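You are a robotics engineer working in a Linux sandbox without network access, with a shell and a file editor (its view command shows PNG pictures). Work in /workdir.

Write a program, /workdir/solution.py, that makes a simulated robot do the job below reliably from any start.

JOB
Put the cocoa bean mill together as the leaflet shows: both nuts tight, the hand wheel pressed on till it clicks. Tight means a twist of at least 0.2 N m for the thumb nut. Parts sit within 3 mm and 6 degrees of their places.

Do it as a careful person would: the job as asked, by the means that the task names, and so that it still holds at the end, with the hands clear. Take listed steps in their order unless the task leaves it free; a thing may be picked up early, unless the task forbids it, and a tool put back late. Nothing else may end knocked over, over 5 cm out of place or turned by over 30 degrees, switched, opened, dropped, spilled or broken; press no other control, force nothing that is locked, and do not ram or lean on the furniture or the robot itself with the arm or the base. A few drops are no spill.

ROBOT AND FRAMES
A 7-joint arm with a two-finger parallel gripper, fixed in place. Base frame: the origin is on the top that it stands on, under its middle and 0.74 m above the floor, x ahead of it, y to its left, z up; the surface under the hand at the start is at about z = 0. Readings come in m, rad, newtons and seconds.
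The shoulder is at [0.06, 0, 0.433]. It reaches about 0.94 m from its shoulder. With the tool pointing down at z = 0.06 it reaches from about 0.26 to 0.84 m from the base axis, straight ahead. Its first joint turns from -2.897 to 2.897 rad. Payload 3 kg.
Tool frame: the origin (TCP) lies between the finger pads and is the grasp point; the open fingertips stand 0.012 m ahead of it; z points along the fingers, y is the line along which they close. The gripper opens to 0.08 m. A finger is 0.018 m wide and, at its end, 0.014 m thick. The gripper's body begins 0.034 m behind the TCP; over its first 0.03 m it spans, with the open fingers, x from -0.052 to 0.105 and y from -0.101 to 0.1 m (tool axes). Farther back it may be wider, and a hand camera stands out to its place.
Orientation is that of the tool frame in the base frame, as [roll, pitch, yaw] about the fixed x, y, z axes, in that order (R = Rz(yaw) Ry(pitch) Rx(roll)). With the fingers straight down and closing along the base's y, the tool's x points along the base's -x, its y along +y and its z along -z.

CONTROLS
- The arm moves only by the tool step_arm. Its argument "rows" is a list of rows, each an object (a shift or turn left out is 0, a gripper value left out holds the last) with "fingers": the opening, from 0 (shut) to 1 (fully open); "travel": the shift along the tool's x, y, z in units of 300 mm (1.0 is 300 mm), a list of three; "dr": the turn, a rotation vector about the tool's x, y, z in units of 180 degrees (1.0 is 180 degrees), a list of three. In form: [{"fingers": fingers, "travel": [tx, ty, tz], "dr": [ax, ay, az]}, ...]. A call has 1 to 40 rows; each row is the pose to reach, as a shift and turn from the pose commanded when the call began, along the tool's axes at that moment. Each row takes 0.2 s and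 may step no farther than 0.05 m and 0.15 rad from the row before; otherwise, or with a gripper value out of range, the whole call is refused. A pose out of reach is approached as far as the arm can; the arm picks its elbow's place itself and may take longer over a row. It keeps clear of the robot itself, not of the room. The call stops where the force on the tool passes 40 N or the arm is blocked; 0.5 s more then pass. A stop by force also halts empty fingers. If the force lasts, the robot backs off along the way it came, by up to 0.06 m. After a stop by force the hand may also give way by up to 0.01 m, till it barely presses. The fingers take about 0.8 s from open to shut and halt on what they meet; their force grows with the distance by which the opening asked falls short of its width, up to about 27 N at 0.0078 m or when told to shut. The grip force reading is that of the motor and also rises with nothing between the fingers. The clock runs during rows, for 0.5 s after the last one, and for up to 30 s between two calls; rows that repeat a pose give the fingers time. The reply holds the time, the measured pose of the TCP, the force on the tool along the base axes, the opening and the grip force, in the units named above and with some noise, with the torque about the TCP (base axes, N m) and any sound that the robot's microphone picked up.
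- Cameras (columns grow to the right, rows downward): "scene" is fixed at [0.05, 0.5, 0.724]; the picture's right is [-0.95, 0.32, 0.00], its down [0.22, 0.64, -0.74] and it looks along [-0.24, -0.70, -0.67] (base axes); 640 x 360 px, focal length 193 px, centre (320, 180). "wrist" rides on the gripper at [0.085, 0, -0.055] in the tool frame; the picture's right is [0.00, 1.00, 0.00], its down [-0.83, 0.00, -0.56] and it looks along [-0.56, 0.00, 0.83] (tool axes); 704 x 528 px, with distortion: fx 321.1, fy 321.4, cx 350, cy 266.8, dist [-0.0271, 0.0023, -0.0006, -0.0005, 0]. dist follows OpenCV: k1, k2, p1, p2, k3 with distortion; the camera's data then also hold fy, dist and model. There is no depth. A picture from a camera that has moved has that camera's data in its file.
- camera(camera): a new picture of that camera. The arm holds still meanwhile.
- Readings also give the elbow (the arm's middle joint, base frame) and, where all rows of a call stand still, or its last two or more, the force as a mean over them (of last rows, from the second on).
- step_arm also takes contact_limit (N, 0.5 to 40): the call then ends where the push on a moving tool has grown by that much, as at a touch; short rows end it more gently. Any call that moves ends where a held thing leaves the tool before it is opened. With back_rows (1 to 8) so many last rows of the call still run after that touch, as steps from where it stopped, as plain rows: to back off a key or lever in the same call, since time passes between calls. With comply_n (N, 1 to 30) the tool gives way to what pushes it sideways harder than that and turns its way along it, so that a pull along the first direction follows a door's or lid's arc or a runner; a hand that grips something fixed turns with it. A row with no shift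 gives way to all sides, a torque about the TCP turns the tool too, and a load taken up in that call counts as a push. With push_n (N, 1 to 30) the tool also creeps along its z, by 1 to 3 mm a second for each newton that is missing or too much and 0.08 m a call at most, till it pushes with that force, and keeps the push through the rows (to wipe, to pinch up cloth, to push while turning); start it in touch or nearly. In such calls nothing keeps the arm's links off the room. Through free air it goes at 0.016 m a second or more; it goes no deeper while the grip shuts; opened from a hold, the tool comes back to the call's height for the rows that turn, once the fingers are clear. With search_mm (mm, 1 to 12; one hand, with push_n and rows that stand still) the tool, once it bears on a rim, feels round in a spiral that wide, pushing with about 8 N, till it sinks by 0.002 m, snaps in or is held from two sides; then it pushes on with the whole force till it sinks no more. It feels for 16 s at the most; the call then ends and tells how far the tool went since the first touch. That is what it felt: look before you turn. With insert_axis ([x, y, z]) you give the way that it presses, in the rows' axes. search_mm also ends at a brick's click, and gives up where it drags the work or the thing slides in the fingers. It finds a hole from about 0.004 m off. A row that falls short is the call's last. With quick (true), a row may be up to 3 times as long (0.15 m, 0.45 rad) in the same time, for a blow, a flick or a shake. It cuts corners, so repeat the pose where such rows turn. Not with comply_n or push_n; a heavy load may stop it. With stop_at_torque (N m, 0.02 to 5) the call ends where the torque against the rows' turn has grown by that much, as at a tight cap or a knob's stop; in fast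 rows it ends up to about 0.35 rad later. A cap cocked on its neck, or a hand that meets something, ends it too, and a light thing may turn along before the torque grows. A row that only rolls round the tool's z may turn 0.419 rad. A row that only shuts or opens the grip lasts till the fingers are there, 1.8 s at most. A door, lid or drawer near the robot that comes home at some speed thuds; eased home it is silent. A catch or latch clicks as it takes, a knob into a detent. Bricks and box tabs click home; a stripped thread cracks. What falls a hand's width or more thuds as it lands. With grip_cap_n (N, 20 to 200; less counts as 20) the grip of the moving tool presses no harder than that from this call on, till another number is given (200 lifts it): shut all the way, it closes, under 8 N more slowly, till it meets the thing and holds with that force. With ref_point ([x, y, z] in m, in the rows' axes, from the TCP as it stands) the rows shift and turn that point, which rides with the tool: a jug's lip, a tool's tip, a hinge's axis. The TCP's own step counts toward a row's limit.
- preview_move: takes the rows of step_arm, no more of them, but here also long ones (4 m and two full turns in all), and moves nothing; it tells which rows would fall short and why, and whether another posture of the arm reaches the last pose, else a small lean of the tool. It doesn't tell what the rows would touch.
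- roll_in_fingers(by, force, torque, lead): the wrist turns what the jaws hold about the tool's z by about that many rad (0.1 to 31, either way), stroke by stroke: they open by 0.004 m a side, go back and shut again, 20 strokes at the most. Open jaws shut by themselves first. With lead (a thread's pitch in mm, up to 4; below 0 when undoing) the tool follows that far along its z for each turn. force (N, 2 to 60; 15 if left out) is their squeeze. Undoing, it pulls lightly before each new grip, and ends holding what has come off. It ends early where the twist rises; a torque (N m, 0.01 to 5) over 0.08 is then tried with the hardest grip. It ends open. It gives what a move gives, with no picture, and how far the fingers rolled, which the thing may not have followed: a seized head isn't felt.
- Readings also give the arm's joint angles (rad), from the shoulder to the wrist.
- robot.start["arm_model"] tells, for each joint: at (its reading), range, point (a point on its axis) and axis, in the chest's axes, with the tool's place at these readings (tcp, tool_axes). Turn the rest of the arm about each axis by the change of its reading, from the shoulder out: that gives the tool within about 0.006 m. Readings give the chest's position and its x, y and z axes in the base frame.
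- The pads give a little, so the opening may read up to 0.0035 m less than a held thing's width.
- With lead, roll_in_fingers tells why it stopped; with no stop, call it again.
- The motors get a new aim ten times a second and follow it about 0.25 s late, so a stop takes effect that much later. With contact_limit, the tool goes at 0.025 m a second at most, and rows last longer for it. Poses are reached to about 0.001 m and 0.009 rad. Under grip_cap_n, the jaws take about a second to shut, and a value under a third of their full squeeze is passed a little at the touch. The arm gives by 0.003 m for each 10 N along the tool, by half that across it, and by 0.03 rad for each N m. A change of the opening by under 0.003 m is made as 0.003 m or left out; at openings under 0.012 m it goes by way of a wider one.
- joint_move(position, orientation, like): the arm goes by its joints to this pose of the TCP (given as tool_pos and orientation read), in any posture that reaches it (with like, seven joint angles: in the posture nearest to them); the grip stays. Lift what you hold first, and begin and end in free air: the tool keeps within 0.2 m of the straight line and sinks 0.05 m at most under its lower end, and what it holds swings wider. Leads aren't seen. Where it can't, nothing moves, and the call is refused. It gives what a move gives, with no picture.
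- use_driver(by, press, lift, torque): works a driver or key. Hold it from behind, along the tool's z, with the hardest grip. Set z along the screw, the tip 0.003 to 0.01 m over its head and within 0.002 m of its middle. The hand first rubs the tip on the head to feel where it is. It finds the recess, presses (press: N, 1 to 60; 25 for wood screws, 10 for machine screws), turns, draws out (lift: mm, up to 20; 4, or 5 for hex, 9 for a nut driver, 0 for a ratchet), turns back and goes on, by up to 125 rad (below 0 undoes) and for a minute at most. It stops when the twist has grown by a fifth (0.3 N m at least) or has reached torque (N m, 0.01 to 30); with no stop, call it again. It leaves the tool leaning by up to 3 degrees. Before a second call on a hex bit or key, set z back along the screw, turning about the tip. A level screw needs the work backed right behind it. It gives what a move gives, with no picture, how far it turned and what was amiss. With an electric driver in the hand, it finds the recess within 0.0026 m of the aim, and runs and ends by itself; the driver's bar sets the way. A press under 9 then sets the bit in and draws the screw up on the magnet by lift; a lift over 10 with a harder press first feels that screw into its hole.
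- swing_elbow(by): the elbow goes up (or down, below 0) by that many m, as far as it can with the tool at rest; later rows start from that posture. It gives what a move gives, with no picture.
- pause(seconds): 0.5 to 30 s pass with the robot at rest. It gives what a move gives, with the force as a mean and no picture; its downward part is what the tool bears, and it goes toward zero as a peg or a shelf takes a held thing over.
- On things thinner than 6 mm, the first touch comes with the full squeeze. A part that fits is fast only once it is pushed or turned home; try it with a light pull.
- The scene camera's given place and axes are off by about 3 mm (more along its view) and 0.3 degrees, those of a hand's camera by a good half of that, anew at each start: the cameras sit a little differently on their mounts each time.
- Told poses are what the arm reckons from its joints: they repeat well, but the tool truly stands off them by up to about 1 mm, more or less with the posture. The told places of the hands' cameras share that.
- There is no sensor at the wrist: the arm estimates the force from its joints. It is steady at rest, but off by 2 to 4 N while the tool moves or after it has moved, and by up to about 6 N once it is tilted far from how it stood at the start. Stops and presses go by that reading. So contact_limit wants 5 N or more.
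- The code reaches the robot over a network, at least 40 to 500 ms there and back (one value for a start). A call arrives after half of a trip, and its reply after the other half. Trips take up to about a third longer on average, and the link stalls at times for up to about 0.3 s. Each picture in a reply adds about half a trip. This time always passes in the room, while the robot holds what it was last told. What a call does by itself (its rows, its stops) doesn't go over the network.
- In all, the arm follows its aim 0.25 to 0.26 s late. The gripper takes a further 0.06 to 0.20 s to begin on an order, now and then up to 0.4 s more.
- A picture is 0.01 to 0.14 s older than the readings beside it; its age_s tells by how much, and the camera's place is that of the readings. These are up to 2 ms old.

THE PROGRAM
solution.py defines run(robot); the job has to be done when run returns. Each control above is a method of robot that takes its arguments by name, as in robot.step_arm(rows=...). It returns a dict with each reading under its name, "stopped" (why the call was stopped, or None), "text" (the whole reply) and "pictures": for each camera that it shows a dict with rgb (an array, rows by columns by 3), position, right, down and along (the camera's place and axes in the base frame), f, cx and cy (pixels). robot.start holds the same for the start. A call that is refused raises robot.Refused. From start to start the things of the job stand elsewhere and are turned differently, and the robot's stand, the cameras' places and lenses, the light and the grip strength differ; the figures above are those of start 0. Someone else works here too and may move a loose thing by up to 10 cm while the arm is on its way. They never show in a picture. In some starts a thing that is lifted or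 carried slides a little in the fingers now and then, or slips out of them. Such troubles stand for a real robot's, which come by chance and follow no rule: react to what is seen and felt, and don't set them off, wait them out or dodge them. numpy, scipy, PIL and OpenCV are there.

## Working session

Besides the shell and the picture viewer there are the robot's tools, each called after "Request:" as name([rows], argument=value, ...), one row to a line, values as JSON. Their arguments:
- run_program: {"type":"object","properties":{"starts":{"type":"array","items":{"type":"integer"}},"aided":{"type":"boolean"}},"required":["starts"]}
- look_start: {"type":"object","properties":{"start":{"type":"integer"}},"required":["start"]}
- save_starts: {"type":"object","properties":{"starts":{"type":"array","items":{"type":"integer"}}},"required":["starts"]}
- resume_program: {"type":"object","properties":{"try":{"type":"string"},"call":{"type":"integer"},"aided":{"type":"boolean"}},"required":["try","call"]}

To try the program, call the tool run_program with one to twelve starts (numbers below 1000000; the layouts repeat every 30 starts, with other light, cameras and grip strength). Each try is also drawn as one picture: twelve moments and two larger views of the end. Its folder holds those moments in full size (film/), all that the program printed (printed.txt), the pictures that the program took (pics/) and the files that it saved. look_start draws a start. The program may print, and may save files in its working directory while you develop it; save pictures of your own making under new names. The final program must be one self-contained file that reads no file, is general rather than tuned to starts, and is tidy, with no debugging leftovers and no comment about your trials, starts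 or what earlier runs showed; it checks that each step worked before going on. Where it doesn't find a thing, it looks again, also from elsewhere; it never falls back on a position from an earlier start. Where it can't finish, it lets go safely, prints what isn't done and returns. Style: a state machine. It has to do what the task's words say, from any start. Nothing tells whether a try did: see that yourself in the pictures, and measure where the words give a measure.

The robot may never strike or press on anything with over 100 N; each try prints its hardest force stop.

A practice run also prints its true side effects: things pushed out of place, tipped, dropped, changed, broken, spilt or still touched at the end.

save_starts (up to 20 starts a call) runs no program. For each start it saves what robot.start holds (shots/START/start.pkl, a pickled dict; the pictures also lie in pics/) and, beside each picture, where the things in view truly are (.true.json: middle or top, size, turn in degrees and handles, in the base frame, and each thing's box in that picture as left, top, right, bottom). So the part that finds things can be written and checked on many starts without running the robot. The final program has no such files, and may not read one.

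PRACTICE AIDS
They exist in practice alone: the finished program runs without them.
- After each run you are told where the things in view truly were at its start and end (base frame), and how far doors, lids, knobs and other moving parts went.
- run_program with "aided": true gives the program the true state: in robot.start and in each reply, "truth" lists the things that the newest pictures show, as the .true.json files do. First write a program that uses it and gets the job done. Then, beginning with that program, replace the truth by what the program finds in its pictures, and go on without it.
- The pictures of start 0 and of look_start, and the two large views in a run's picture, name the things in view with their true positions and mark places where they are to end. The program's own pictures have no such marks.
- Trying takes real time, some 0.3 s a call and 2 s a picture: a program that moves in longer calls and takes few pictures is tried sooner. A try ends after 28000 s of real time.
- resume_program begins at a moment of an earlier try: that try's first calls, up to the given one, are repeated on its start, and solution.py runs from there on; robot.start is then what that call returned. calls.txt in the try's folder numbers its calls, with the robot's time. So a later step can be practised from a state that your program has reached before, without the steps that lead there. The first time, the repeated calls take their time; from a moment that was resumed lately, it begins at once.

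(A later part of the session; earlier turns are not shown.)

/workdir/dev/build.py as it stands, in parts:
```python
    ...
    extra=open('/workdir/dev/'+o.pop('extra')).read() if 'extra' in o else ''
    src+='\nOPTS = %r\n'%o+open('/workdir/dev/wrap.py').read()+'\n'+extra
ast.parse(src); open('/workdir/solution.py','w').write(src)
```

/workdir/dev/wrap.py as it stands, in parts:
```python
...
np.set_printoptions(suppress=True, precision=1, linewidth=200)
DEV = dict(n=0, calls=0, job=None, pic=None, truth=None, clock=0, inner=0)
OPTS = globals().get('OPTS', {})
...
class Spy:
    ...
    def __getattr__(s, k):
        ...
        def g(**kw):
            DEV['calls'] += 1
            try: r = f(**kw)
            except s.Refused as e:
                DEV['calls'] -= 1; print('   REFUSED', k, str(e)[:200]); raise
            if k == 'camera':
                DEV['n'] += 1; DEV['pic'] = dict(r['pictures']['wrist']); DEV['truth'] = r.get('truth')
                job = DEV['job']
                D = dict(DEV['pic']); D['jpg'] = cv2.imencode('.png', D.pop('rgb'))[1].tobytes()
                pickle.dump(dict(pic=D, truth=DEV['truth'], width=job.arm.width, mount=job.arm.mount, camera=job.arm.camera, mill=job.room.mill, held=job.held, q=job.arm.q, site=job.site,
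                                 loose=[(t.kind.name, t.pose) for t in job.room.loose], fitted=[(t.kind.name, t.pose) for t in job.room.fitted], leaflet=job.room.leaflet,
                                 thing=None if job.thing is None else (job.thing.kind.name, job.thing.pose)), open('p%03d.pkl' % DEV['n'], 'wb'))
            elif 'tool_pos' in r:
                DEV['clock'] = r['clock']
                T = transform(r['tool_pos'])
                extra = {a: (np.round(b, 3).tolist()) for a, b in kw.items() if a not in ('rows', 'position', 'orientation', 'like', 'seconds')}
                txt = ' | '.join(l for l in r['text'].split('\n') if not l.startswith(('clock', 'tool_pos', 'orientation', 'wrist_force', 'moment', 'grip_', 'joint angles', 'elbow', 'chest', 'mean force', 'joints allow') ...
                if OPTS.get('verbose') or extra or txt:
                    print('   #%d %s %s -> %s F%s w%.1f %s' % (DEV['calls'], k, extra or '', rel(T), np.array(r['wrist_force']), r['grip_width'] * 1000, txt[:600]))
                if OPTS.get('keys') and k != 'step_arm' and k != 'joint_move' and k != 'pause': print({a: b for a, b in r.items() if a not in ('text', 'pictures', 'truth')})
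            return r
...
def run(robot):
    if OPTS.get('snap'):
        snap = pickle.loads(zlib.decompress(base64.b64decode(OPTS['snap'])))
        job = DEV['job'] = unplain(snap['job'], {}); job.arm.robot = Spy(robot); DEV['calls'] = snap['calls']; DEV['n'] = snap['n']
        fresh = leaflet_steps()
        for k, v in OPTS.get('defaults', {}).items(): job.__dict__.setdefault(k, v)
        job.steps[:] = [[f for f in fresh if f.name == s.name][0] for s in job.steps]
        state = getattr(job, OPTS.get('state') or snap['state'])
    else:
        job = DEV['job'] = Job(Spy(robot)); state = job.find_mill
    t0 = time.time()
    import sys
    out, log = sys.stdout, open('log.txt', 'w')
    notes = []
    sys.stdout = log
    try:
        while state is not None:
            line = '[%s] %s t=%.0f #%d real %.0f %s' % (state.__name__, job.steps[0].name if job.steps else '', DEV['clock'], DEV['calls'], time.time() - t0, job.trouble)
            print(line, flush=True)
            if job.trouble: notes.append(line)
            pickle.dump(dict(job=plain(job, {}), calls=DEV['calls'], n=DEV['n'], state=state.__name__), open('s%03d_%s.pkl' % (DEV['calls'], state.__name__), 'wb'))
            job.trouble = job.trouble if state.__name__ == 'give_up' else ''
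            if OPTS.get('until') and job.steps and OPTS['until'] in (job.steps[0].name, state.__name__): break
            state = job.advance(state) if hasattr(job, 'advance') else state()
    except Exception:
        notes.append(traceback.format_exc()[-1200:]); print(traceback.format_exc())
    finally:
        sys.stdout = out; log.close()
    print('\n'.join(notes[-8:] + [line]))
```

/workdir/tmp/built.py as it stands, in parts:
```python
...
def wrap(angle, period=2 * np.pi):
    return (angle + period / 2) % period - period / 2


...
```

Request:
run_program(starts=[31,33,36,38,39,44,46,47,50,51], aided=true)

```text
start 31: the program did not end by itself; ended at 28298 s after 17303 calls; force stops 0; side effects: none; picture: runs/020_start31/film.png
truly, at the start (base frame, m): brass bearing block middle [0.574, 0.059, 0.009], turned -38.0 degrees; clamp bar middle [0.487, -0.03, 0.006], turned 63.0 degrees; brass bearing block middle [0.376, 0.316, 0.009], turned -49.0 degrees; clamp bar middle [0.285, 0.318, 0.006], turned -144.0 degrees; drive roller middle [0.309, -0.045, 0.027], turned -24.0 degrees; idle roller middle [0.245, -0.026, 0.027], turned -24.0 degrees; bean hopper middle [0.812, 0.419, 0.054], turned 32.0 degrees; nib pan middle [0.476, 0.428, 0.015], turned -52.0 degrees; thumb nut middle [0.351, 0.143, 0.008], turned 47.0 degrees; thumb nut middle [0.597, 0.246, 0.008], turned -32.0 degrees; hand wheel middle [0.554, 0.169, 0.015], turned -14.0 degrees; roller rest middle [0.276, -0.04, 0.015], turned 66.0 degrees
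truly, at the end (base frame, m): clamp bar middle [0.487, -0.03, 0.006], turned 63.0 degrees; clamp bar middle [0.285, 0.318, 0.006], turned -144.0 degrees; drive roller middle [0.443, -0.164, 0.018], turned -29.0 degrees; idle roller middle [0.245, -0.026, 0.027], turned -24.0 degrees; bean hopper middle [0.812, 0.419, 0.054], turned 32.0 degrees; nib pan middle [0.476, 0.428, 0.015], turned -52.0 degrees; roller rest middle [0.276, -0.04, 0.015], turned 66.0 degrees

start 33: the program ran to its end; ended at 590 s after 366 calls; force stops 0; side effects: none; picture: runs/020_start33/film.png
truly, at the start (base frame, m): brass bearing block middle [0.51, 0.41, 0.009], turned -79.0 degrees; brass bearing block middle [0.475, 0.064, 0.009], turned -8.0 degrees; drive roller middle [0.245, 0.256, 0.027], turned -97.0 degrees; idle roller middle [0.243, 0.323, 0.027], turned -97.0 degrees; bean hopper middle [0.841, 0.388, 0.054], turned -150.0 degrees; nib pan middle [0.387, 0.403, 0.015], turned 98.0 degrees; thumb nut middle [0.682, 0.357, 0.008], turned 85.0 degrees; thumb nut middle [0.53, 0.125, 0.008], turned 18.0 degrees; hand wheel middle [0.643, 0.241, 0.015], turned 138.0 degrees
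truly, at the end (base frame, m): clamp bar middle [0.257, 0.418, 0.006], turned 44.0 degrees; bean hopper middle [0.48, 0.268, 0.098], turned 0.0 degrees; nib pan middle [0.062, 0.418, 0.015], turned -178.0 degrees; roller rest middle [0.239, 0.289, 0.015], turned -6.0 degrees
[set_down] left bearing block t=61 #32 real 56 the part sits badly in the fingers
[choose] right clamp bar t=313 #193 real 336 DROP clamp bar at [-223.9  146.7  140.2] picked [-223.5  147.3    0. ] -> ('[-222.9  150.6    6. ]', 0)
[set_down] nib pan t=505 #312 real 535 there is no way to the mill
[set_down] nib pan t=534 #329 real 563 there is no way to the mill
[choose]  t=589 #360 real 610 DROP nib pan at [-420.4  201.2  144.3] picked [-420.2  139.7    0. ] -> ('[-417.9  150.6   15. ]', 0)
[finish]  t=589 #360 real 610

start 36: the program ran to its end; ended at 447 s after 289 calls; force stops 0; side effects: none; picture: runs/020_start36/film.png
truly, at the start (base frame, m): brass bearing block middle [0.353, 0.166, 0.009], turned -73.0 degrees; clamp bar middle [0.256, 0.3, 0.006], turned 34.0 degrees; brass bearing block middle [0.402, 0.095, 0.009], turned 46.0 degrees; clamp bar middle [0.319, 0.259, 0.006], turned -12.0 degrees; drive roller middle [0.134, 0.278, 0.027], turned -112.0 degrees; idle roller middle [0.151, 0.343, 0.027], turned -112.0 degrees; bean hopper middle [0.745, 0.367, 0.054], turned 31.0 degrees; nib pan middle [0.609, 0.095, 0.015], turned 27.0 degrees; thumb nut middle [0.367, 0.411, 0.008], turned -166.0 degrees; thumb nut middle [0.4, 0.34, 0.008], turned 78.0 degrees; hand wheel middle [0.63, 0.24, 0.015], turned -16.0 degrees
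truly, at the end (base frame, m): brass bearing block middle [0.532, 0.268, 0.071], turned 0.0 degrees; clamp bar middle [0.262, 0.3, 0.006], turned 35.0 degrees; brass bearing block middle [0.428, 0.268, 0.071], turned 179.0 degrees; clamp bar middle [0.531, 0.268, 0.086], turned 0.0 degrees; drive roller middle [0.488, 0.249, 0.075], turned 90.0 degrees; idle roller middle [0.48, 0.287, 0.075], turned -90.0 degrees; bean hopper middle [0.48, 0.268, 0.098], turned 0.0 degrees; nib pan middle [0.48, 0.258, 0.021], turned 0.0 degrees; thumb nut middle [0.367, 0.411, 0.008], turned -166.0 degrees; thumb nut middle [0.4, 0.34, 0.008], turned 78.0 degrees; hand wheel middle [0.557, 0.25, 0.075], turned -90.0 degrees; roller rest middle [0.137, 0.312, 0.015], turned -22.0 degrees; leaflet middle [0.468, 0.559, 0.133], turned 0.0 degrees
[choose] right clamp bar t=233 #154 real 251 DROP clamp bar at [-224.7   31.7  141.2] picked [-224.    32.1    0. ] -> ('[-218.4   32.2    6. ]', 0)
[finish]  t=447 #289 real 472

start 38: the program ran to its end; ended at 541 s after 309 calls; force stops 0; side effects: none; picture: runs/020_start38/film.png
truly, at the start (base frame, m): brass bearing block middle [0.317, 0.178, 0.009], turned 14.0 degrees; clamp bar middle [0.497, 0.415, 0.006], turned -153.0 degrees; brass bearing block middle [0.243, 0.292, 0.009], turned -77.0 degrees; clamp bar middle [0.29, 0.382, 0.006], turned 120.0 degrees; drive roller middle [0.059, 0.296, 0.027], turned -121.0 degrees; idle roller middle [0.085, 0.357, 0.027], turned -121.0 degrees; bean hopper middle [0.897, 0.235, 0.054], turned 98.0 degrees; nib pan middle [0.761, 0.442, 0.015], turned 71.0 degrees; thumb nut middle [0.707, 0.33, 0.008], turned -70.0 degrees; thumb nut middle [0.271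, 0.144, 0.008], turned 86.0 degrees; hand wheel middle [0.414, 0.147, 0.015], turned 17.0 degrees
truly, at the end (base frame, m): brass bearing block middle [0.481, 0.268, 0.071], turned 180.0 degrees; clamp bar middle [0.379, 0.268, 0.086], turned 177.0 degrees; brass bearing block middle [0.378, 0.268, 0.071], turned -3.0 degrees; clamp bar middle [0.481, 0.268, 0.086], turned -1.0 degrees; drive roller middle [0.437, 0.249, 0.075], turned 90.0 degrees; idle roller middle [0.085, 0.357, 0.027], turned -121.0 degrees; bean hopper middle [0.555, 0.18, 0.054], turned 22.0 degrees; nib pan middle [0.431, 0.258, 0.021], turned 0.0 degrees; thumb nut middle [0.707, 0.33, 0.008], turned -70.0 degrees; thumb nut middle [0.271, 0.144, 0.008], turned 86.0 degrees; hand wheel middle [0.507, 0.25, 0.075], turned -90.0 degrees; roller rest middle [0.068, 0.328, 0.015], turned -31.0 degrees; leaflet middle [0.45, 0.581, 0.133], turned -3.0 degrees
[back_off] left bearing block t=54 #27 real 50 the way to the part is not as it was
[survey] idle roller t=207 #119 real 228 the hand cannot get at the part or its seat
[survey] left clamp bar t=218 #125 real 241 the hand cannot get at the part or its seat
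[survey] bean hopper t=419 #245 real 449 the part is not where it was
[survey] nib pan t=431 #251 real 462 the part was not found
[finish]  t=540 #309 real 571

start 39: the program ran to its end; ended at 493 s after 336 calls; force stops 0; side effects: none; picture: runs/020_start39/film.png
truly, at the start (base frame, m): brass bearing block middle [0.378, 0.238, 0.009], turned 169.0 degrees; clamp bar middle [0.584, 0.198, 0.006], turned -55.0 degrees; brass bearing block middle [0.526, 0.269, 0.009], turned -155.0 degrees; clamp bar middle [0.55, 0.04, 0.006], turned -45.0 degrees; drive roller middle [0.62, 0.495, 0.027], turned 105.0 degrees; idle roller middle [0.645, 0.434, 0.027], turned 105.0 degrees; bean hopper middle [0.281, -0.227, 0.054], turned 25.0 degrees; nib pan middle [0.393, -0.092, 0.015], turned 132.0 degrees; thumb nut middle [0.624, 0.151, 0.008], turned -106.0 degrees; hand wheel middle [0.336, 0.313, 0.015], turned -32.0 degrees; leaflet middle [0.72, 0.009, 0.133], turned -130.0 degrees
truly, at the end (base frame, m): clamp bar middle [0.488, 0.179, 0.086], turned -137.0 degrees; brass bearing block middle [0.488, 0.179, 0.071], turned 43.0 degrees; drive roller middle [0.433, 0.151, 0.075], turned 135.0 degrees; bean hopper middle [0.452, 0.143, 0.098], turned -135.0 degrees; nib pan middle [0.402, 0.514, 0.015], turned -155.0 degrees; thumb nut middle [0.624, 0.151, 0.008], turned -106.0 degrees; hand wheel middle [0.383, 0.102, 0.075], turned -45.0 degrees; roller rest middle [0.637, 0.466, 0.015], turned -165.0 degrees
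[back_off] left clamp bar t=220 #154 real 254 the way to the part is not as it was
[set_down] nib pan t=437 #302 real 484 there is no way to the mill
[choose]  t=493 #335 real 535 DROP nib pan at [-205.1 -316.   144.9] picked [-143.4 -301.3    0. ] -> ('[-228.4 -296.7   15. ]', 0)
[finish]  t=493 #335 real 535

start 44: the program ran to its end; ended at 187 s after 112 calls; force stops 0; side effects: mill bearing0 is still touched; picture: runs/020_start44/film.png
truly, at the start (base frame, m): brass bearing block middle [0.806, -0.379, 0.009], turned 63.0 degrees; clamp bar middle [0.635, -0.167, 0.006], turned -119.0 degrees; brass bearing block middle [0.781, -0.093, 0.009], turned -7.0 degrees; clamp bar middle [0.672, -0.337, 0.006], turned -100.0 degrees; drive roller middle [0.791, -0.22, 0.027], turned 88.0 degrees; idle roller middle [0.798, -0.286, 0.027], turned 88.0 degrees; bean hopper middle [0.276, -0.078, 0.054], turned -72.0 degrees; nib pan middle [0.15, -0.277, 0.015], turned -162.0 degrees; thumb nut middle [0.497, -0.376, 0.008], turned -83.0 degrees; hand wheel middle [0.51, -0.081, 0.015], turned 158.0 degrees; leaflet middle [0.53, -0.574, 0.133], turned -177.0 degrees
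truly, at the end (base frame, m): brass bearing block middle [0.817, -0.366, 0.134], turned 94.0 degrees; clamp bar middle [0.635, -0.167, 0.006], turned -119.0 degrees; brass bearing block middle [0.521, -0.268, 0.071], turned 0.0 degrees; clamp bar middle [0.672, -0.337, 0.006], turned -100.0 degrees; drive roller middle [0.791, -0.22, 0.027], turned 88.0 degrees; idle roller middle [0.798, -0.286, 0.027], turned 88.0 degrees; bean hopper middle [0.276, -0.078, 0.054], turned -72.0 degrees; nib pan middle [0.15, -0.277, 0.015], turned -162.0 degrees; thumb nut middle [0.497, -0.376, 0.008], turned -83.0 degrees; hand wheel middle [0.51, -0.081, 0.015], turned 158.0 degrees; roller rest middle [0.799, -0.252, 0.015], turned 178.0 degrees; leaflet middle [0.53, -0.574, 0.133], turned -177.0 degrees
[set_down] left bearing block t=60 #33 real 61 the part sits badly in the fingers
[set_down] left bearing block t=90 #50 real 100 the part sits badly in the fingers
[set_down] left bearing block t=118 #67 real 134 the part sits badly in the fingers
[give_up] right bearing block t=187 #112 real 216 there is no place to set the part down
[give_up] right bearing block t=187 #112 real 216 there is no place to set the part down

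start 46: the program ran to its end; ended at 493 s after 297 calls; force stops 1, the hardest at 44 N; side effects: none; picture: runs/020_start46/film.png
truly, at the start (base frame, m): brass bearing block middle [0.509, 0.42, 0.009], turned 116.0 degrees; clamp bar middle [0.454, 0.139, 0.006], turned 95.0 degrees; brass bearing block middle [0.382, 0.078, 0.009], turned -58.0 degrees; drive roller middle [0.277, 0.3, 0.027], turned -119.0 degrees; idle roller middle [0.301, 0.362, 0.027], turned -119.0 degrees; bean hopper middle [0.624, 0.03, 0.054], turned -148.0 degrees; nib pan middle [0.878, 0.129, 0.015], turned -64.0 degrees; thumb nut middle [0.599, 0.18, 0.008], turned 102.0 degrees; thumb nut middle [0.398, 0.358, 0.008], turned 41.0 degrees; hand wheel middle [0.829, 0.336, 0.015], turned 69.0 degrees; roller rest middle [0.284, 0.333, 0.015], turned -29.0 degrees; leaflet middle [0.496, 0.58, 0.133], turned -1.0 degrees
truly, at the end (base frame, m): brass bearing block middle [0.582, 0.268, 0.071], turned 179.0 degrees; clamp bar middle [0.581, 0.268, 0.086], turned -2.0 degrees; brass bearing block middle [0.478, 0.268, 0.071], turned 179.0 degrees; clamp bar middle [0.479, 0.268, 0.086], turned -2.0 degrees; drive roller middle [0.538, 0.249, 0.075], turned -90.0 degrees; idle roller middle [0.532, 0.287, 0.075], turned -90.0 degrees; bean hopper middle [0.531, 0.268, 0.098], turned 180.0 degrees; nib pan middle [0.53, 0.258, 0.021], turned 0.0 degrees; thumb nut middle [0.599, 0.18, 0.008], turned 102.0 degrees; thumb nut middle [0.398, 0.358, 0.008], turned 41.0 degrees; hand wheel middle [0.607, 0.249, 0.075], turned 90.0 degrees; roller rest middle [0.284, 0.333, 0.015], turned -29.0 degrees; leaflet middle [0.496, 0.58, 0.133], turned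 -1.0 degrees
[survey] bean hopper t=377 #230 real 393 the part was not found
[finish]  t=492 #296 real 510

start 47: the program ran to its end; ended at 449 s after 278 calls; force stops 0; side effects: mill wheel is still touched; picture: runs/020_start47/film.png
truly, at the start (base frame, m): brass bearing block middle [0.666, 0.083, 0.009], turned 13.0 degrees; clamp bar middle [0.391, -0.046, 0.006], turned 168.0 degrees; brass bearing block middle [0.287, 0.135, 0.009], turned -91.0 degrees; clamp bar middle [0.456, 0.261, 0.006], turned -24.0 degrees; drive roller middle [0.286, 0.206, 0.027], turned -93.0 degrees; idle roller middle [0.281, 0.273, 0.027], turned -93.0 degrees; bean hopper middle [0.923, 0.093, 0.054], turned -134.0 degrees; nib pan middle [0.77, 0.053, 0.015], turned -139.0 degrees; thumb nut middle [0.517, 0.02, 0.008], turned -163.0 degrees; thumb nut middle [0.852, 0.23, 0.008], turned -111.0 degrees; hand wheel middle [0.608, 0.255, 0.015], turned -150.0 degrees; roller rest middle [0.279, 0.239, 0.015], turned -3.0 degrees; leaflet middle [0.407, 0.473, 0.133], turned 8.0 degrees
truly, at the end (base frame, m): bean hopper middle [0.53, 0.168, 0.098], turned 0.0 degrees; nib pan middle [0.77, 0.053, 0.015], turned -139.0 degrees; hand wheel middle [0.694, 0.1, 0.014], turned 147.0 degrees
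[choose] drive roller t=140 #82 real 140 DROP bearing block at [ 51.7   0.5 139. ] picked [-243.2  -33.4    0. ] -> ('[-123.8 -109.6    8. ]', 90)
[choose] hand wheel t=301 #196 real 303 DROP clamp bar at [ 50.9  -0.9 140.2] picked [-74.5  92.9   0. ] -> ('[-108.6  201.4    8. ]', 90)
[back_off] nib pan t=423 #261 real 441 the fingers met something
[pick] nib pan t=447 #276 real 462

start 50: the program ran to its end; ended at 526 s after 325 calls; force stops 0; side effects: none; picture: runs/020_start50/film.png
truly, at the start (base frame, m): brass bearing block middle [0.674, 0.218, 0.009], turned 123.0 degrees; clamp bar middle [0.827, 0.248, 0.006], turned 29.0 degrees; brass bearing block middle [0.604, 0.035, 0.009], turned -114.0 degrees; clamp bar middle [0.572, 0.457, 0.006], turned -32.0 degrees; drive roller middle [0.692, 0.411, 0.027], turned 141.0 degrees; idle roller middle [0.749, 0.376, 0.027], turned 141.0 degrees; bean hopper middle [0.332, -0.176, 0.054], turned 10.0 degrees; nib pan middle [0.212, 0.054, 0.015], turned -54.0 degrees; thumb nut middle [0.502, 0.319, 0.008], turned 163.0 degrees; hand wheel middle [0.353, 0.157, 0.015], turned -70.0 degrees; leaflet middle [0.798, -0.036, 0.133], turned -139.0 degrees
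truly, at the end (base frame, m): brass bearing block middle [0.486, 0.107, 0.071], turned 45.0 degrees; clamp bar middle [0.486, 0.106, 0.086], turned 45.0 degrees; brass bearing block middle [0.558, 0.179, 0.071], turned -135.0 degrees; clamp bar middle [0.559, 0.179, 0.086], turned -135.0 degrees; drive roller middle [0.502, 0.149, 0.075], turned 135.0 degrees; idle roller middle [0.535, 0.13, 0.075], turned 135.0 degrees; bean hopper middle [0.522, 0.143, 0.098], turned 45.0 degrees; nib pan middle [0.514, 0.15, 0.021], turned -135.0 degrees; thumb nut middle [0.502, 0.319, 0.008], turned 163.0 degrees; thumb nut middle [0.343, 0.008, 0.008], turned 94.0 degrees; hand wheel middle [0.328, 0.468, 0.015], turned 54.0 degrees; roller rest middle [0.723, 0.398, 0.015], turned -129.0 degrees
[choose] bean hopper t=375 #240 real 400 DROP hand wheel at [114.8 -18.3  73.2] picked [ 110.1 -129.4    0. ] -> ('[ -90.5 -367.8   15. ]', 180)
[finish]  t=525 #323 real 549

start 51: the program ran to its end; ended at 430 s after 293 calls; force stops 0; side effects: none; picture: runs/020_start51/film.png
truly, at the start (base frame, m): brass bearing block middle [0.634, 0.224, 0.009], turned -29.0 degrees; clamp bar middle [0.423, 0.127, 0.006], turned 118.0 degrees; brass bearing block middle [0.474, 0.373, 0.009], turned 77.0 degrees; clamp bar middle [0.299, 0.118, 0.006], turned 175.0 degrees; drive roller middle [0.225, 0.317, 0.027], turned -84.0 degrees; idle roller middle [0.21, 0.382, 0.027], turned -84.0 degrees; bean hopper middle [0.553, 0.088, 0.054], turned -93.0 degrees; nib pan middle [0.767, 0.35, 0.015], turned -31.0 degrees; thumb nut middle [0.627, 0.394, 0.008], turned -153.0 degrees; thumb nut middle [0.478, 0.444, 0.008], turned 135.0 degrees; hand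 wheel middle [0.676, 0.038, 0.015], turned -19.0 degrees; leaflet middle [0.516, 0.595, 0.133], turned -3.0 degrees; roller rest middle [0.213, 0.348, 0.015], turned 6.0 degrees
truly, at the end (base frame, m): 
[choose] drive roller t=169 #109 real 184 DROP bearing block at [ 50.4   0.2 139.2] picked [-481.3  140.2    0. ] -> None
[survey] right clamp bar t=269 #190 real 291 the hand cannot get at the part or its seat
[survey] hand wheel t=278 #196 real 302 the hand cannot get at the part or its seat
[choose] bean hopper t=317 #218 real 334 DROP hand wheel at [ 194.6 -230.4  147.2] picked [ 195.1 -230.2    0. ] -> None
[back_off] nib pan t=363 #252 real 384 the way to the part is not as it was
[finish]  t=430 #293 real 447
```

```bash
cd /workdir; grep -h -c 'left the tool' runs/020*/log.txt | tr '\n' ' '
```

```text
0 2 1 1 1 0 0 2 1 2 
```

```bash
cd /workdir && python3 - <<'EOF'
p='dev/wrap.py'; s=open(p).read()
s=s.replace("            DEV['calls'] += 1\n","            DEV['calls'] += 1\n            if time.time() - DEV['t0'] > OPTS.get('limit', 1900) or DEV['calls'] > 1100: raise KeyboardInterrupt('dev limit')\n")
s=s.replace("    t0 = time.time()\n","    t0 = DEV['t0'] = time.time()\n")
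s=s.replace("clock=0, inner=0)","clock=0, inner=0, t0=time.time())")
s=s.replace("    except Exception:\n","    except (Exception, KeyboardInterrupt):\n")
s=s.replace("            if OPTS.get('until')","            if time.time() - t0 > OPTS.get('limit', 1900): break\n            if OPTS.get('until')")
open(p,'w').write(s)
EOF
grep '^\[' runs/020_start31/log.txt | sed -n 14,34p | cut -c1-90; n=$(grep -n '\[choose\] drive roller' runs/020_start31/log.txt | sed -n 3p | cut -d: -f1); tail -n +$n runs/020_start31/log.txt | grep -v pause | head -22 | cut -c1-130; find runs/020_start31 -name 'p[0-9][0-9][0-9][0-9].pkl' -delete;  find runs/020_start31 -name 'p[1-9][0-9][0-9].pkl' -delete; find runs/020_start31 -name 's[0-9][0-9][0-9][0-9]*.pkl' -delete; rm -rf runs/020_start31/pics; echo; tail -12 runs/020_start47/log.txt | cut -c1-200
```

```text
[approach] right bearing block t=69 #47 real 83 
[pick] right bearing block t=82 #55 real 93 
[set_down] right bearing block t=88 #60 real 100 
[choose] right bearing block t=104 #66 real 116 
[approach] right bearing block t=104 #66 real 116 
[pick] right bearing block t=117 #74 real 127 
[carry] right bearing block t=123 #79 real 135 
[line_up] right bearing block t=128 #82 real 143 
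[insert] right bearing block t=132 #88 real 150 
[release] right bearing block t=135 #89 real 153 
[check] right bearing block t=138 #92 real 156 
[choose] drive roller t=139 #94 real 157 
[approach] drive roller t=139 #94 real 157 
[pick] drive roller t=151 #101 real 166 
[carry] drive roller t=157 #106 real 173 
[set_down] drive roller t=157 #106 real 173 the part sits badly in the fingers
[choose] drive roller t=170 #111 real 189 
[approach] drive roller t=170 #111 real 189 
[pick] drive roller t=179 #118 real 196 
[carry] drive roller t=186 #123 real 203 
[set_down] drive roller t=186 #123 real 203 the part sits badly in the fingers
[choose] drive roller t=198 #128 real 217 
[approach] drive roller t=198 #128 real 217 
   #129 step_arm  -> [-340.4 -299.9  163.6] F[ 0.1 -1.1 -1.7] w61.9 
   #130 joint_move  -> [-340.6 -299.9  164.4] F[-0.1 -0.6 -0.8] w61.9 
   p030 see_thing 0.66 n276 at [-340.  -300.    17.8] moved [ 0.  -0.1  0. ] rot [ 0.   0.  -0.1]
   #133 step_arm {'contact_limit': 10} -> [-338.9 -299.7   69.2] F[0.8 0.  0.4] w61.9 
   p031 see_thing 0.76 n415 at [-340.  -300.3   17.8] moved [ 0.  -0.3  0. ] rot [0. 0. 0.]
[pick] drive roller t=207 #135 real 225 
   #136 step_arm {'contact_limit': 8} -> [-339.6 -299.8   39.6] F[ 0.1  1.  -0.3] w61.9 
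   #137 step_arm  -> [-339.8 -299.7   39.7] F[ 0.3  0.6 -0.6] w49.8 
   #138 step_arm  -> [-340.1 -299.7   69.5] F[ 0.5  0.  -4.5] w49.8 
   #139 step_arm  -> [-340.2 -299.9  164.4] F[ 0.9  0.1 -4.8] w49.8 
   p032 see_held 0.76 n323 at [ 0.3  0.4 21.5] moved [ 0.8  0.4 -0.4] rot [-0.   0.5 -0.1]
[carry] drive roller t=214 #140 real 233 
[set_down] drive roller t=214 #140 real 233 the part sits badly in the fingers
   #141 joint_move  -> [-340.3 -299.9  164.2] F[ 0.8 -0.4 -4.5] w49.8 
   #142 step_arm {'contact_limit': 6} -> [-341.  -300.9   39.5] F[-1.1  0.1 -4. ] w49.8 stopped in row 26: the force on the tool c
   #143 step_arm  -> [-341.  -300.9   39.4] F[-0.1 -0.3 -1.2] w57.7 
   #144 step_arm  -> [-341.2 -300.3   69.1] F[-0.1  0.6 -1.5] w57.7 
   #145 step_arm  -> [-340.3 -300.2  164.9] F[ 1.3  0.  -0.8] w57.7 
[choose] drive roller t=226 #145 real 246 
[approach] drive roller t=226 #145 real 246 

   #268 joint_move  -> [279.1 -99.9 399. ] F[-2.9 -0.2 -0.7] w29.0 
[choose] nib pan t=434 #269 real 452 
[approach] nib pan t=434 #269 real 453 
   #270 step_arm  -> [279.1 -99.8 399.2] F[-3.1 -0.1 -0.4] w29.0 
   #271 joint_move  -> [207.4 -78.1 143.9] F[-0.3 -1.6  1.4] w29.0 
   #272 pause  -> [207.6 -78.  144.4] F[-0.5 -1.8  1.4] w29.0 
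   p067 see_thing 0.77 n327 at [ 247.4 -122.6    0. ] moved [0.3 0.3 0. ] rot [0.  0.  0.1]
   #274 step_arm {'contact_limit': 10} -> [208.5 -76.8  50.1] F[-1.6 -0.5  0.9] w29.0 
   #275 pause  -> [208.3 -76.8  50. ] F[-1.6 -0.5  0.8] w29.0 
   p068 see_thing 0.67 n579 at [ 247.2 -122.6    0. ] moved [-0.1 -0.   0. ] rot [0. 0. 0.]
[pick] nib pan t=447 #276 real 462 
   #277 step_arm {'contact_limit': 8} -> [208.3 -77.2  26.4] F[-1.2 -0.4  0.5] w29.0 stopped in row 7: the force on the tool changed by as much as was asked; the commanded pose now lies on the row's l
```

```bash
cd /workdir && for s in 33 39 47 50 51; do echo == $s; grep -B2 -A2 'left the tool' runs/020_start$s/log.txt | grep -v '^\[' | cut -c1-125; done; grep -B2 -A1 -i 'passed\|40 N\|force on the tool [^c]' runs/020_start46/log.txt | cut -c1-260
```

```text
== 33
   #173 step_arm {'contact_limit': 8} -> [-222.5  147.6   16. ] F[ 1.3 -0.2  1.5] w28.2 
   #174 step_arm  -> [-222.5  147.7   16.4] F[1.2 0.2 1.6] w15.4 
   #175 step_arm  -> [-222.8  146.9   46.1] F[ 0.9 -0.1 -0.6] w0.0 stopped in row 3: the held thing left the tool; the comman
   #176 step_arm  -> [-223.9  146.7  140.2] F[ 0.2 -0.4  0.5] w0.0 
--
   #343 step_arm  -> [-421.1  202.2   19. ] F[0.3 0.5 1.1] w18.0 
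   #344 step_arm  -> [-421.1  202.4   49.6] F[ 0.7  0.  -1.5] w18.0 
   #345 step_arm  -> [-420.4  201.2  144.3] F[ 0.9 -1.2 -0.1] w0.0 stopped in row 4: the held thing left the tool; the comman
   #346 step_arm  -> [-420.1  201.5  144.2] F[ 0.7 -1.1  0.1] w60.5 
== 39
   #318 step_arm  -> [-203.9 -316.8   20.1] F[ 1.9 -1.5 -0.3] w17.9 
   #319 step_arm  -> [-203.2 -317.4   49.3] F[ 0.2 -1.6 -1.8] w17.9 
   #320 step_arm  -> [-205.1 -316.   144.9] F[0.3 0.2 0. ] w0.0 stopped in row 4: the held thing left the tool; the commanded
   #321 step_arm  -> [-205.1 -316.   144.8] F[ 0.3  0.2 -0.1] w59.6 
== 47
   REFUSED joint_move it found no way there; nothing moved
   #61 joint_move  -> [-132.8  -57.8  150.6] F[-1.3  0.1 -0.9] w0.0 heard: thud | stopped: the held thing left the tool; the 
   #62 joint_move  -> [-131.8  -58.8  190.6] F[-2.5  1.2  0.1] w0.0 
   #63 joint_move  -> [ 51.7   0.6 141.8] F[-1.6  0.   1.1] w0.0 
--
   p044 see_held 0.92 n151 at [-9.7  0.1 15.9] moved [-0.5  0.1  0.5] rot [ 0.  -0.1 -0. ]
   #177 joint_move  -> [ 49.9  -0.3 183.9] F[ 0.2 -0.6  0. ] w0.0 stopped: the held thing left the tool; the commanded pose i
   #178 joint_move  -> [ 50.7  -0.4 183.6] F[ 0.4 -0.8 -0.1] w0.0 
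   #179 joint_move  -> [ 51.2  -0.7 143.2] F[ 2.2 -0.6  2.4] w0.0 
== 50
   #217 joint_move  -> [  66.6 -116.3  238.4] F[-0.1 -0.5 -0.9] w57.7 
   #218 joint_move  -> [ 151.  -141.   158.9] F[ 1.2  0.6 -1.5] w57.7 
   #219 joint_move  -> [ 103.5 -116.9  194. ] F[ 2.8 -0.9  1.1] w35.5 heard: thud | stopped: the held thing left the tool; th
   #220 joint_move  -> [114.9 -18.  214.1] F[ 1.8 -0.8  2.7] w0.0 
   #221 joint_move  -> [114.5 -18.  174. ] F[ 3.  -1.8  3.1] w0.0 
== 51
   p024 see_held 0.74 n247 at [ 0.3 -0.4 17.5] moved [ 0.9 -0.4 -0.4] rot [-0.1  0.1 -0.2]
   #99 joint_move  -> [-44.7  89.1 173. ] F[-1.  -0.6 -0.3] w0.0 heard: thud | stopped: the held thing left the tool; the com
   #100 joint_move  -> [ 50.8  -0.4 182.3] F[-0.7 -1.5 -0.8] w0.0 
   #101 joint_move  -> [ 50.8   1.  142.4] F[-0.9 -2.4 -0.8] w0.0 
--
   #211 step_arm {'contact_limit': 8} -> [ 195.1 -230.1   21.9] F[-1.5 -0.8 -2.4] w69.8 
   #212 step_arm  -> [ 195.2 -230.2   22.1] F[-1.5 -0.8 -2.4] w57.5 
   #213 step_arm  -> [ 195.3 -230.1   53. ] F[ 0.1  0.1 -2.7] w22.0 stopped in row 4: the held thing left the tool; the comma
   #214 step_arm  -> [ 194.6 -230.4  147.2] F[ 1.  -1.1 -3.4] w0.0 
   #61 joint_move  -> [-139.9 -300.5  182.6] F[ 0.   1.5 -0.6] w65.6 
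   #62 joint_move  -> [-138.9 -300.3  141.9] F[-1.8  0.4 -0.5] w65.6 
   #63 step_arm {'contact_limit': 6} -> [-140.3 -300.3   18.1] F[ 0.   0.2 -1.2] w65.6 stops so far: 1, the hardest at 44 N | stopped in row 26: the force on the tool passed its limit at 44 N (the readings are from after the stop); the commanded pose is now th
   #64 step_arm  -> [-140.2 -300.4   18.1] F[-0.2  0.4  0. ] w73.6 stops so far: 1, the hardest at 44 N
```

```bash
cd /workdir && ls && wc -l src/*.py dev/*.py && cat build.sh && cat dev/build.py && cat dev/wrap.py
```

```text
build.sh
dev
pics
runs
shots
solution.py
src
start0
tmp
    85 src/a_base.py
   148 src/b_shape.py
   193 src/c_view.py
    55 src/d_parts.py
   153 src/e_find.py
    89 src/f_kin.py
    45 src/g_body.py
   247 src/h_arm.py
   128 src/i_kinds.py
   125 src/j_room.py
   134 src/k_plan.py
   325 src/m_job.py
    12 dev/build.py
    15 dev/cal0.py
    38 dev/col.py
    25 dev/det1.py
    33 dev/det2.py
    16 dev/det3.py
     9 dev/det4.py
    19 dev/events.py
    23 dev/exp2.py
    50 dev/exp3.py
    46 dev/explib.py
    20 dev/fit_frame.py
    57 dev/fit_parts.py
    18 dev/fit_parts2.py
    14 dev/kin.py
    14 dev/lay2.py
    20 dev/lay3.py
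     7 dev/layouts.py
    66 dev/lib.py
    43 dev/meas.py
     9 dev/mont.py
    16 dev/o2.py
    17 dev/o3.py
    27 dev/plan1.py
    14 dev/plan2.py
    57 dev/plan3.py
    18 dev/plot.py
    36 dev/show.py
     6 dev/snap.py
    16 dev/survey.py
    16 dev/t1.py
    11 dev/t2.py
     8 dev/t3.py
    18 dev/t4.py
   108 dev/wrap.py
    30 dev/x1.py
  2679 total
#!/bin/bash
cd /workdir && python3 dev/build.py "$@"
import sys,glob,pickle,zlib,base64,ast,os
src=''.join(open(f).read() for f in sorted(glob.glob('/workdir/src/*.py')))
a=sys.argv[1] if len(sys.argv)>1 else 'dict()'
if a!='final':
    o=eval(a)
    if 'resume' in o:
        tag,call=o.pop('resume')[:2]
        fs=sorted(glob.glob('/workdir/runs/%s*/s%s*.pkl'%(tag,call if isinstance(call,str) else '%03d_'%call)),key=os.path.getmtime); f=fs[-1]; print(f)
        o['snap']=base64.b64encode(zlib.compress(open(f,'rb').read())).decode()
    extra=open('/workdir/dev/'+o.pop('extra')).read() if 'extra' in o else ''
    src+='\nOPTS = %r\n'%o+open('/workdir/dev/wrap.py').read()+'\n'+extra
ast.parse(src); open('/workdir/solution.py','w').write(src)


# ======================= development wrapper =======================
import pickle, time, traceback, io, base64, zlib
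np.set_printoptions(suppress=True, precision=1, linewidth=200)
DEV = dict(n=0, calls=0, job=None, pic=None, truth=None, clock=0, inner=0, t0=time.time())
OPTS = globals().get('OPTS', {})
ALL_KINDS = [v for v in list(globals().values()) if isinstance(v, Kind)]
def rel(T):
    job = DEV['job']; M = job.room.mill if job.room.mill is not None else np.eye(4)
    P = inverse(M) @ T
    return '%s' % (P[:3, 3] * 1000)
def plain(o, memo):
    """job state as plain data"""
    if isinstance(o, Kind): return ('K', o.name)
    if isinstance(o, (View, Spy)): return ('V', None)
    if isinstance(o, np.ndarray): return ('A', o.tolist())
    if isinstance(o, np.generic): return ('V', o.item())
    if isinstance(o, (list, tuple)): return ('L', [plain(x, memo) for x in o])
    if isinstance(o, dict): return ('D', {k: plain(x, memo) for k, x in o.items()})
    if hasattr(o, '__dict__'):
        if id(o) in memo: return ('R', id(o))
        memo[id(o)] = 1
        return ('O', id(o), type(o).__name__, {k: plain(v, memo) for k, v in o.__dict__.items()})
    return ('V', o)
def unplain(d, memo):
    t = d[0]
    if t == 'K': return [k for k in ALL_KINDS if k.name == d[1]][0]
    if t == 'V': return d[1]
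    if t == 'A': return np.array(d[1])
    if t == 'L': return [unplain(x, memo) for x in d[1]]
    if t == 'D': return {k: unplain(x, memo) for k, x in d[1].items()}
    if t == 'R': return memo[d[1]]
    o = memo[d[1]] = object.__new__(globals()[d[2]])
    for k, v in d[3].items(): o.__dict__[k] = unplain(v, memo)
    return o
class Spy:
    def __init__(s, robot): s.r = robot; s.Refused = robot.Refused; s.start = robot.start
    def __getattr__(s, k):
        f = getattr(s.r, k)
        def g(**kw):
            DEV['calls'] += 1
            if time.time() - DEV['t0'] > OPTS.get('limit', 1900) or DEV['calls'] > 1100: raise KeyboardInterrupt('dev limit')
            try: r = f(**kw)
            except s.Refused as e:
                DEV['calls'] -= 1; print('   REFUSED', k, str(e)[:200]); raise
            if k == 'camera':
                DEV['n'] += 1; DEV['pic'] = dict(r['pictures']['wrist']); DEV['truth'] = r.get('truth')
                job = DEV['job']
                D = dict(DEV['pic']); D['jpg'] = cv2.imencode('.png', D.pop('rgb'))[1].tobytes()
                pickle.dump(dict(pic=D, truth=DEV['truth'], width=job.arm.width, mount=job.arm.mount, camera=job.arm.camera, mill=job.room.mill, held=job.held, q=job.arm.q, site=job.site,
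                                 loose=[(t.kind.name, t.pose) for t in job.room.loose], fitted=[(t.kind.name, t.pose) for t in job.room.fitted], leaflet=job.room.leaflet,
                                 thing=None if job.thing is None else (job.thing.kind.name, job.thing.pose)), open('p%03d.pkl' % DEV['n'], 'wb'))
            elif 'tool_pos' in r:
                DEV['clock'] = r['clock']
                T = transform(r['tool_pos'])
                extra = {a: (np.round(b, 3).tolist()) for a, b in kw.items() if a not in ('rows', 'position', 'orientation', 'like', 'seconds')}
                txt = ' | '.join(l for l in r['text'].split('\n') if not l.startswith(('clock', 'tool_pos', 'orientation', 'wrist_force', 'moment', 'grip_', 'joint angles', 'elbow', 'chest', 'mean force', 'joints allow')) and l.strip())
                if OPTS.get('verbose') or extra or txt:
                    print('   #%d %s %s -> %s F%s w%.1f %s' % (DEV['calls'], k, extra or '', rel(T), np.array(r['wrist_force']), r['grip_width'] * 1000, txt[:600]))
                if OPTS.get('keys') and k != 'step_arm' and k != 'joint_move' and k != 'pause': print({a: b for a, b in r.items() if a not in ('text', 'pictures', 'truth')})
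            return r
        return g
def logged(f, seek):
    def g(shape, pose, *a, **kw):
        DEV['inner'] += 1
        try: fit = f(shape, pose, *a, **kw)
        finally: DEV['inner'] -= 1
        who = traceback.extract_stack(limit=2)[0].name
        if not DEV['inner'] and who not in ('find', 'roller_on_rest', '<listcomp>') and DEV['job'] is not None:
            name = [k.name for k in ALL_KINDS if k.shape is shape][0]
            pickle.dump((DEV['n'], name, fit.pose, who), open('fits.pkl', 'ab'))
            d = inverse(DEV['job'].arm.pose) if who == 'see_held' else inverse(DEV['job'].room.mill)
            a_, b_ = d @ pose, d @ fit.pose
            print('   p%03d %s %.2f n%d at %s moved %s rot %s' % (DEV['n'], who, fit.score, fit.samples, b_[:3, 3] * 1000, (b_[:3, 3] - a_[:3, 3]) * 1000, np.degrees(rotvec_of(b_ @ inverse(a_)))))
        return fit
    return g
fit_shape, search_shape = logged(fit_shape, 0), logged(search_shape, 1)
def run(robot):
    if OPTS.get('snap'):
        snap = pickle.loads(zlib.decompress(base64.b64decode(OPTS['snap'])))
        job = DEV['job'] = unplain(snap['job'], {}); job.arm.robot = Spy(robot); DEV['calls'] = snap['calls']; DEV['n'] = snap['n']
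        fresh = leaflet_steps()
        for k, v in OPTS.get('defaults', {}).items(): job.__dict__.setdefault(k, v)
        job.steps[:] = [[f for f in fresh if f.name == s.name][0] for s in job.steps]
        state = getattr(job, OPTS.get('state') or snap['state'])
    else:
        job = DEV['job'] = Job(Spy(robot)); state = job.find_mill
    t0 = DEV['t0'] = time.time()
    import sys
    out, log = sys.stdout, open('log.txt', 'w')
    notes = []
    sys.stdout = log
    try:
        while state is not None:
            line = '[%s] %s t=%.0f #%d real %.0f %s' % (state.__name__, job.steps[0].name if job.steps else '', DEV['clock'], DEV['calls'], time.time() - t0, job.trouble)
            print(line, flush=True)
            if job.trouble: notes.append(line)
            pickle.dump(dict(job=plain(job, {}), calls=DEV['calls'], n=DEV['n'], state=state.__name__), open('s%03d_%s.pkl' % (DEV['calls'], state.__name__), 'wb'))
            job.trouble = job.trouble if state.__name__ == 'give_up' else ''
            if time.time() - t0 > OPTS.get('limit', 1900): break
            if OPTS.get('until') and job.steps and OPTS['until'] in (job.steps[0].name, state.__name__): break
            state = job.advance(state) if hasattr(job, 'advance') else state()
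    except (Exception, KeyboardInterrupt):
        notes.append(traceback.format_exc()[-1200:]); print(traceback.format_exc())
    finally:
        sys.stdout = out; log.close()
    print('\n'.join(notes[-8:] + [line]))
```

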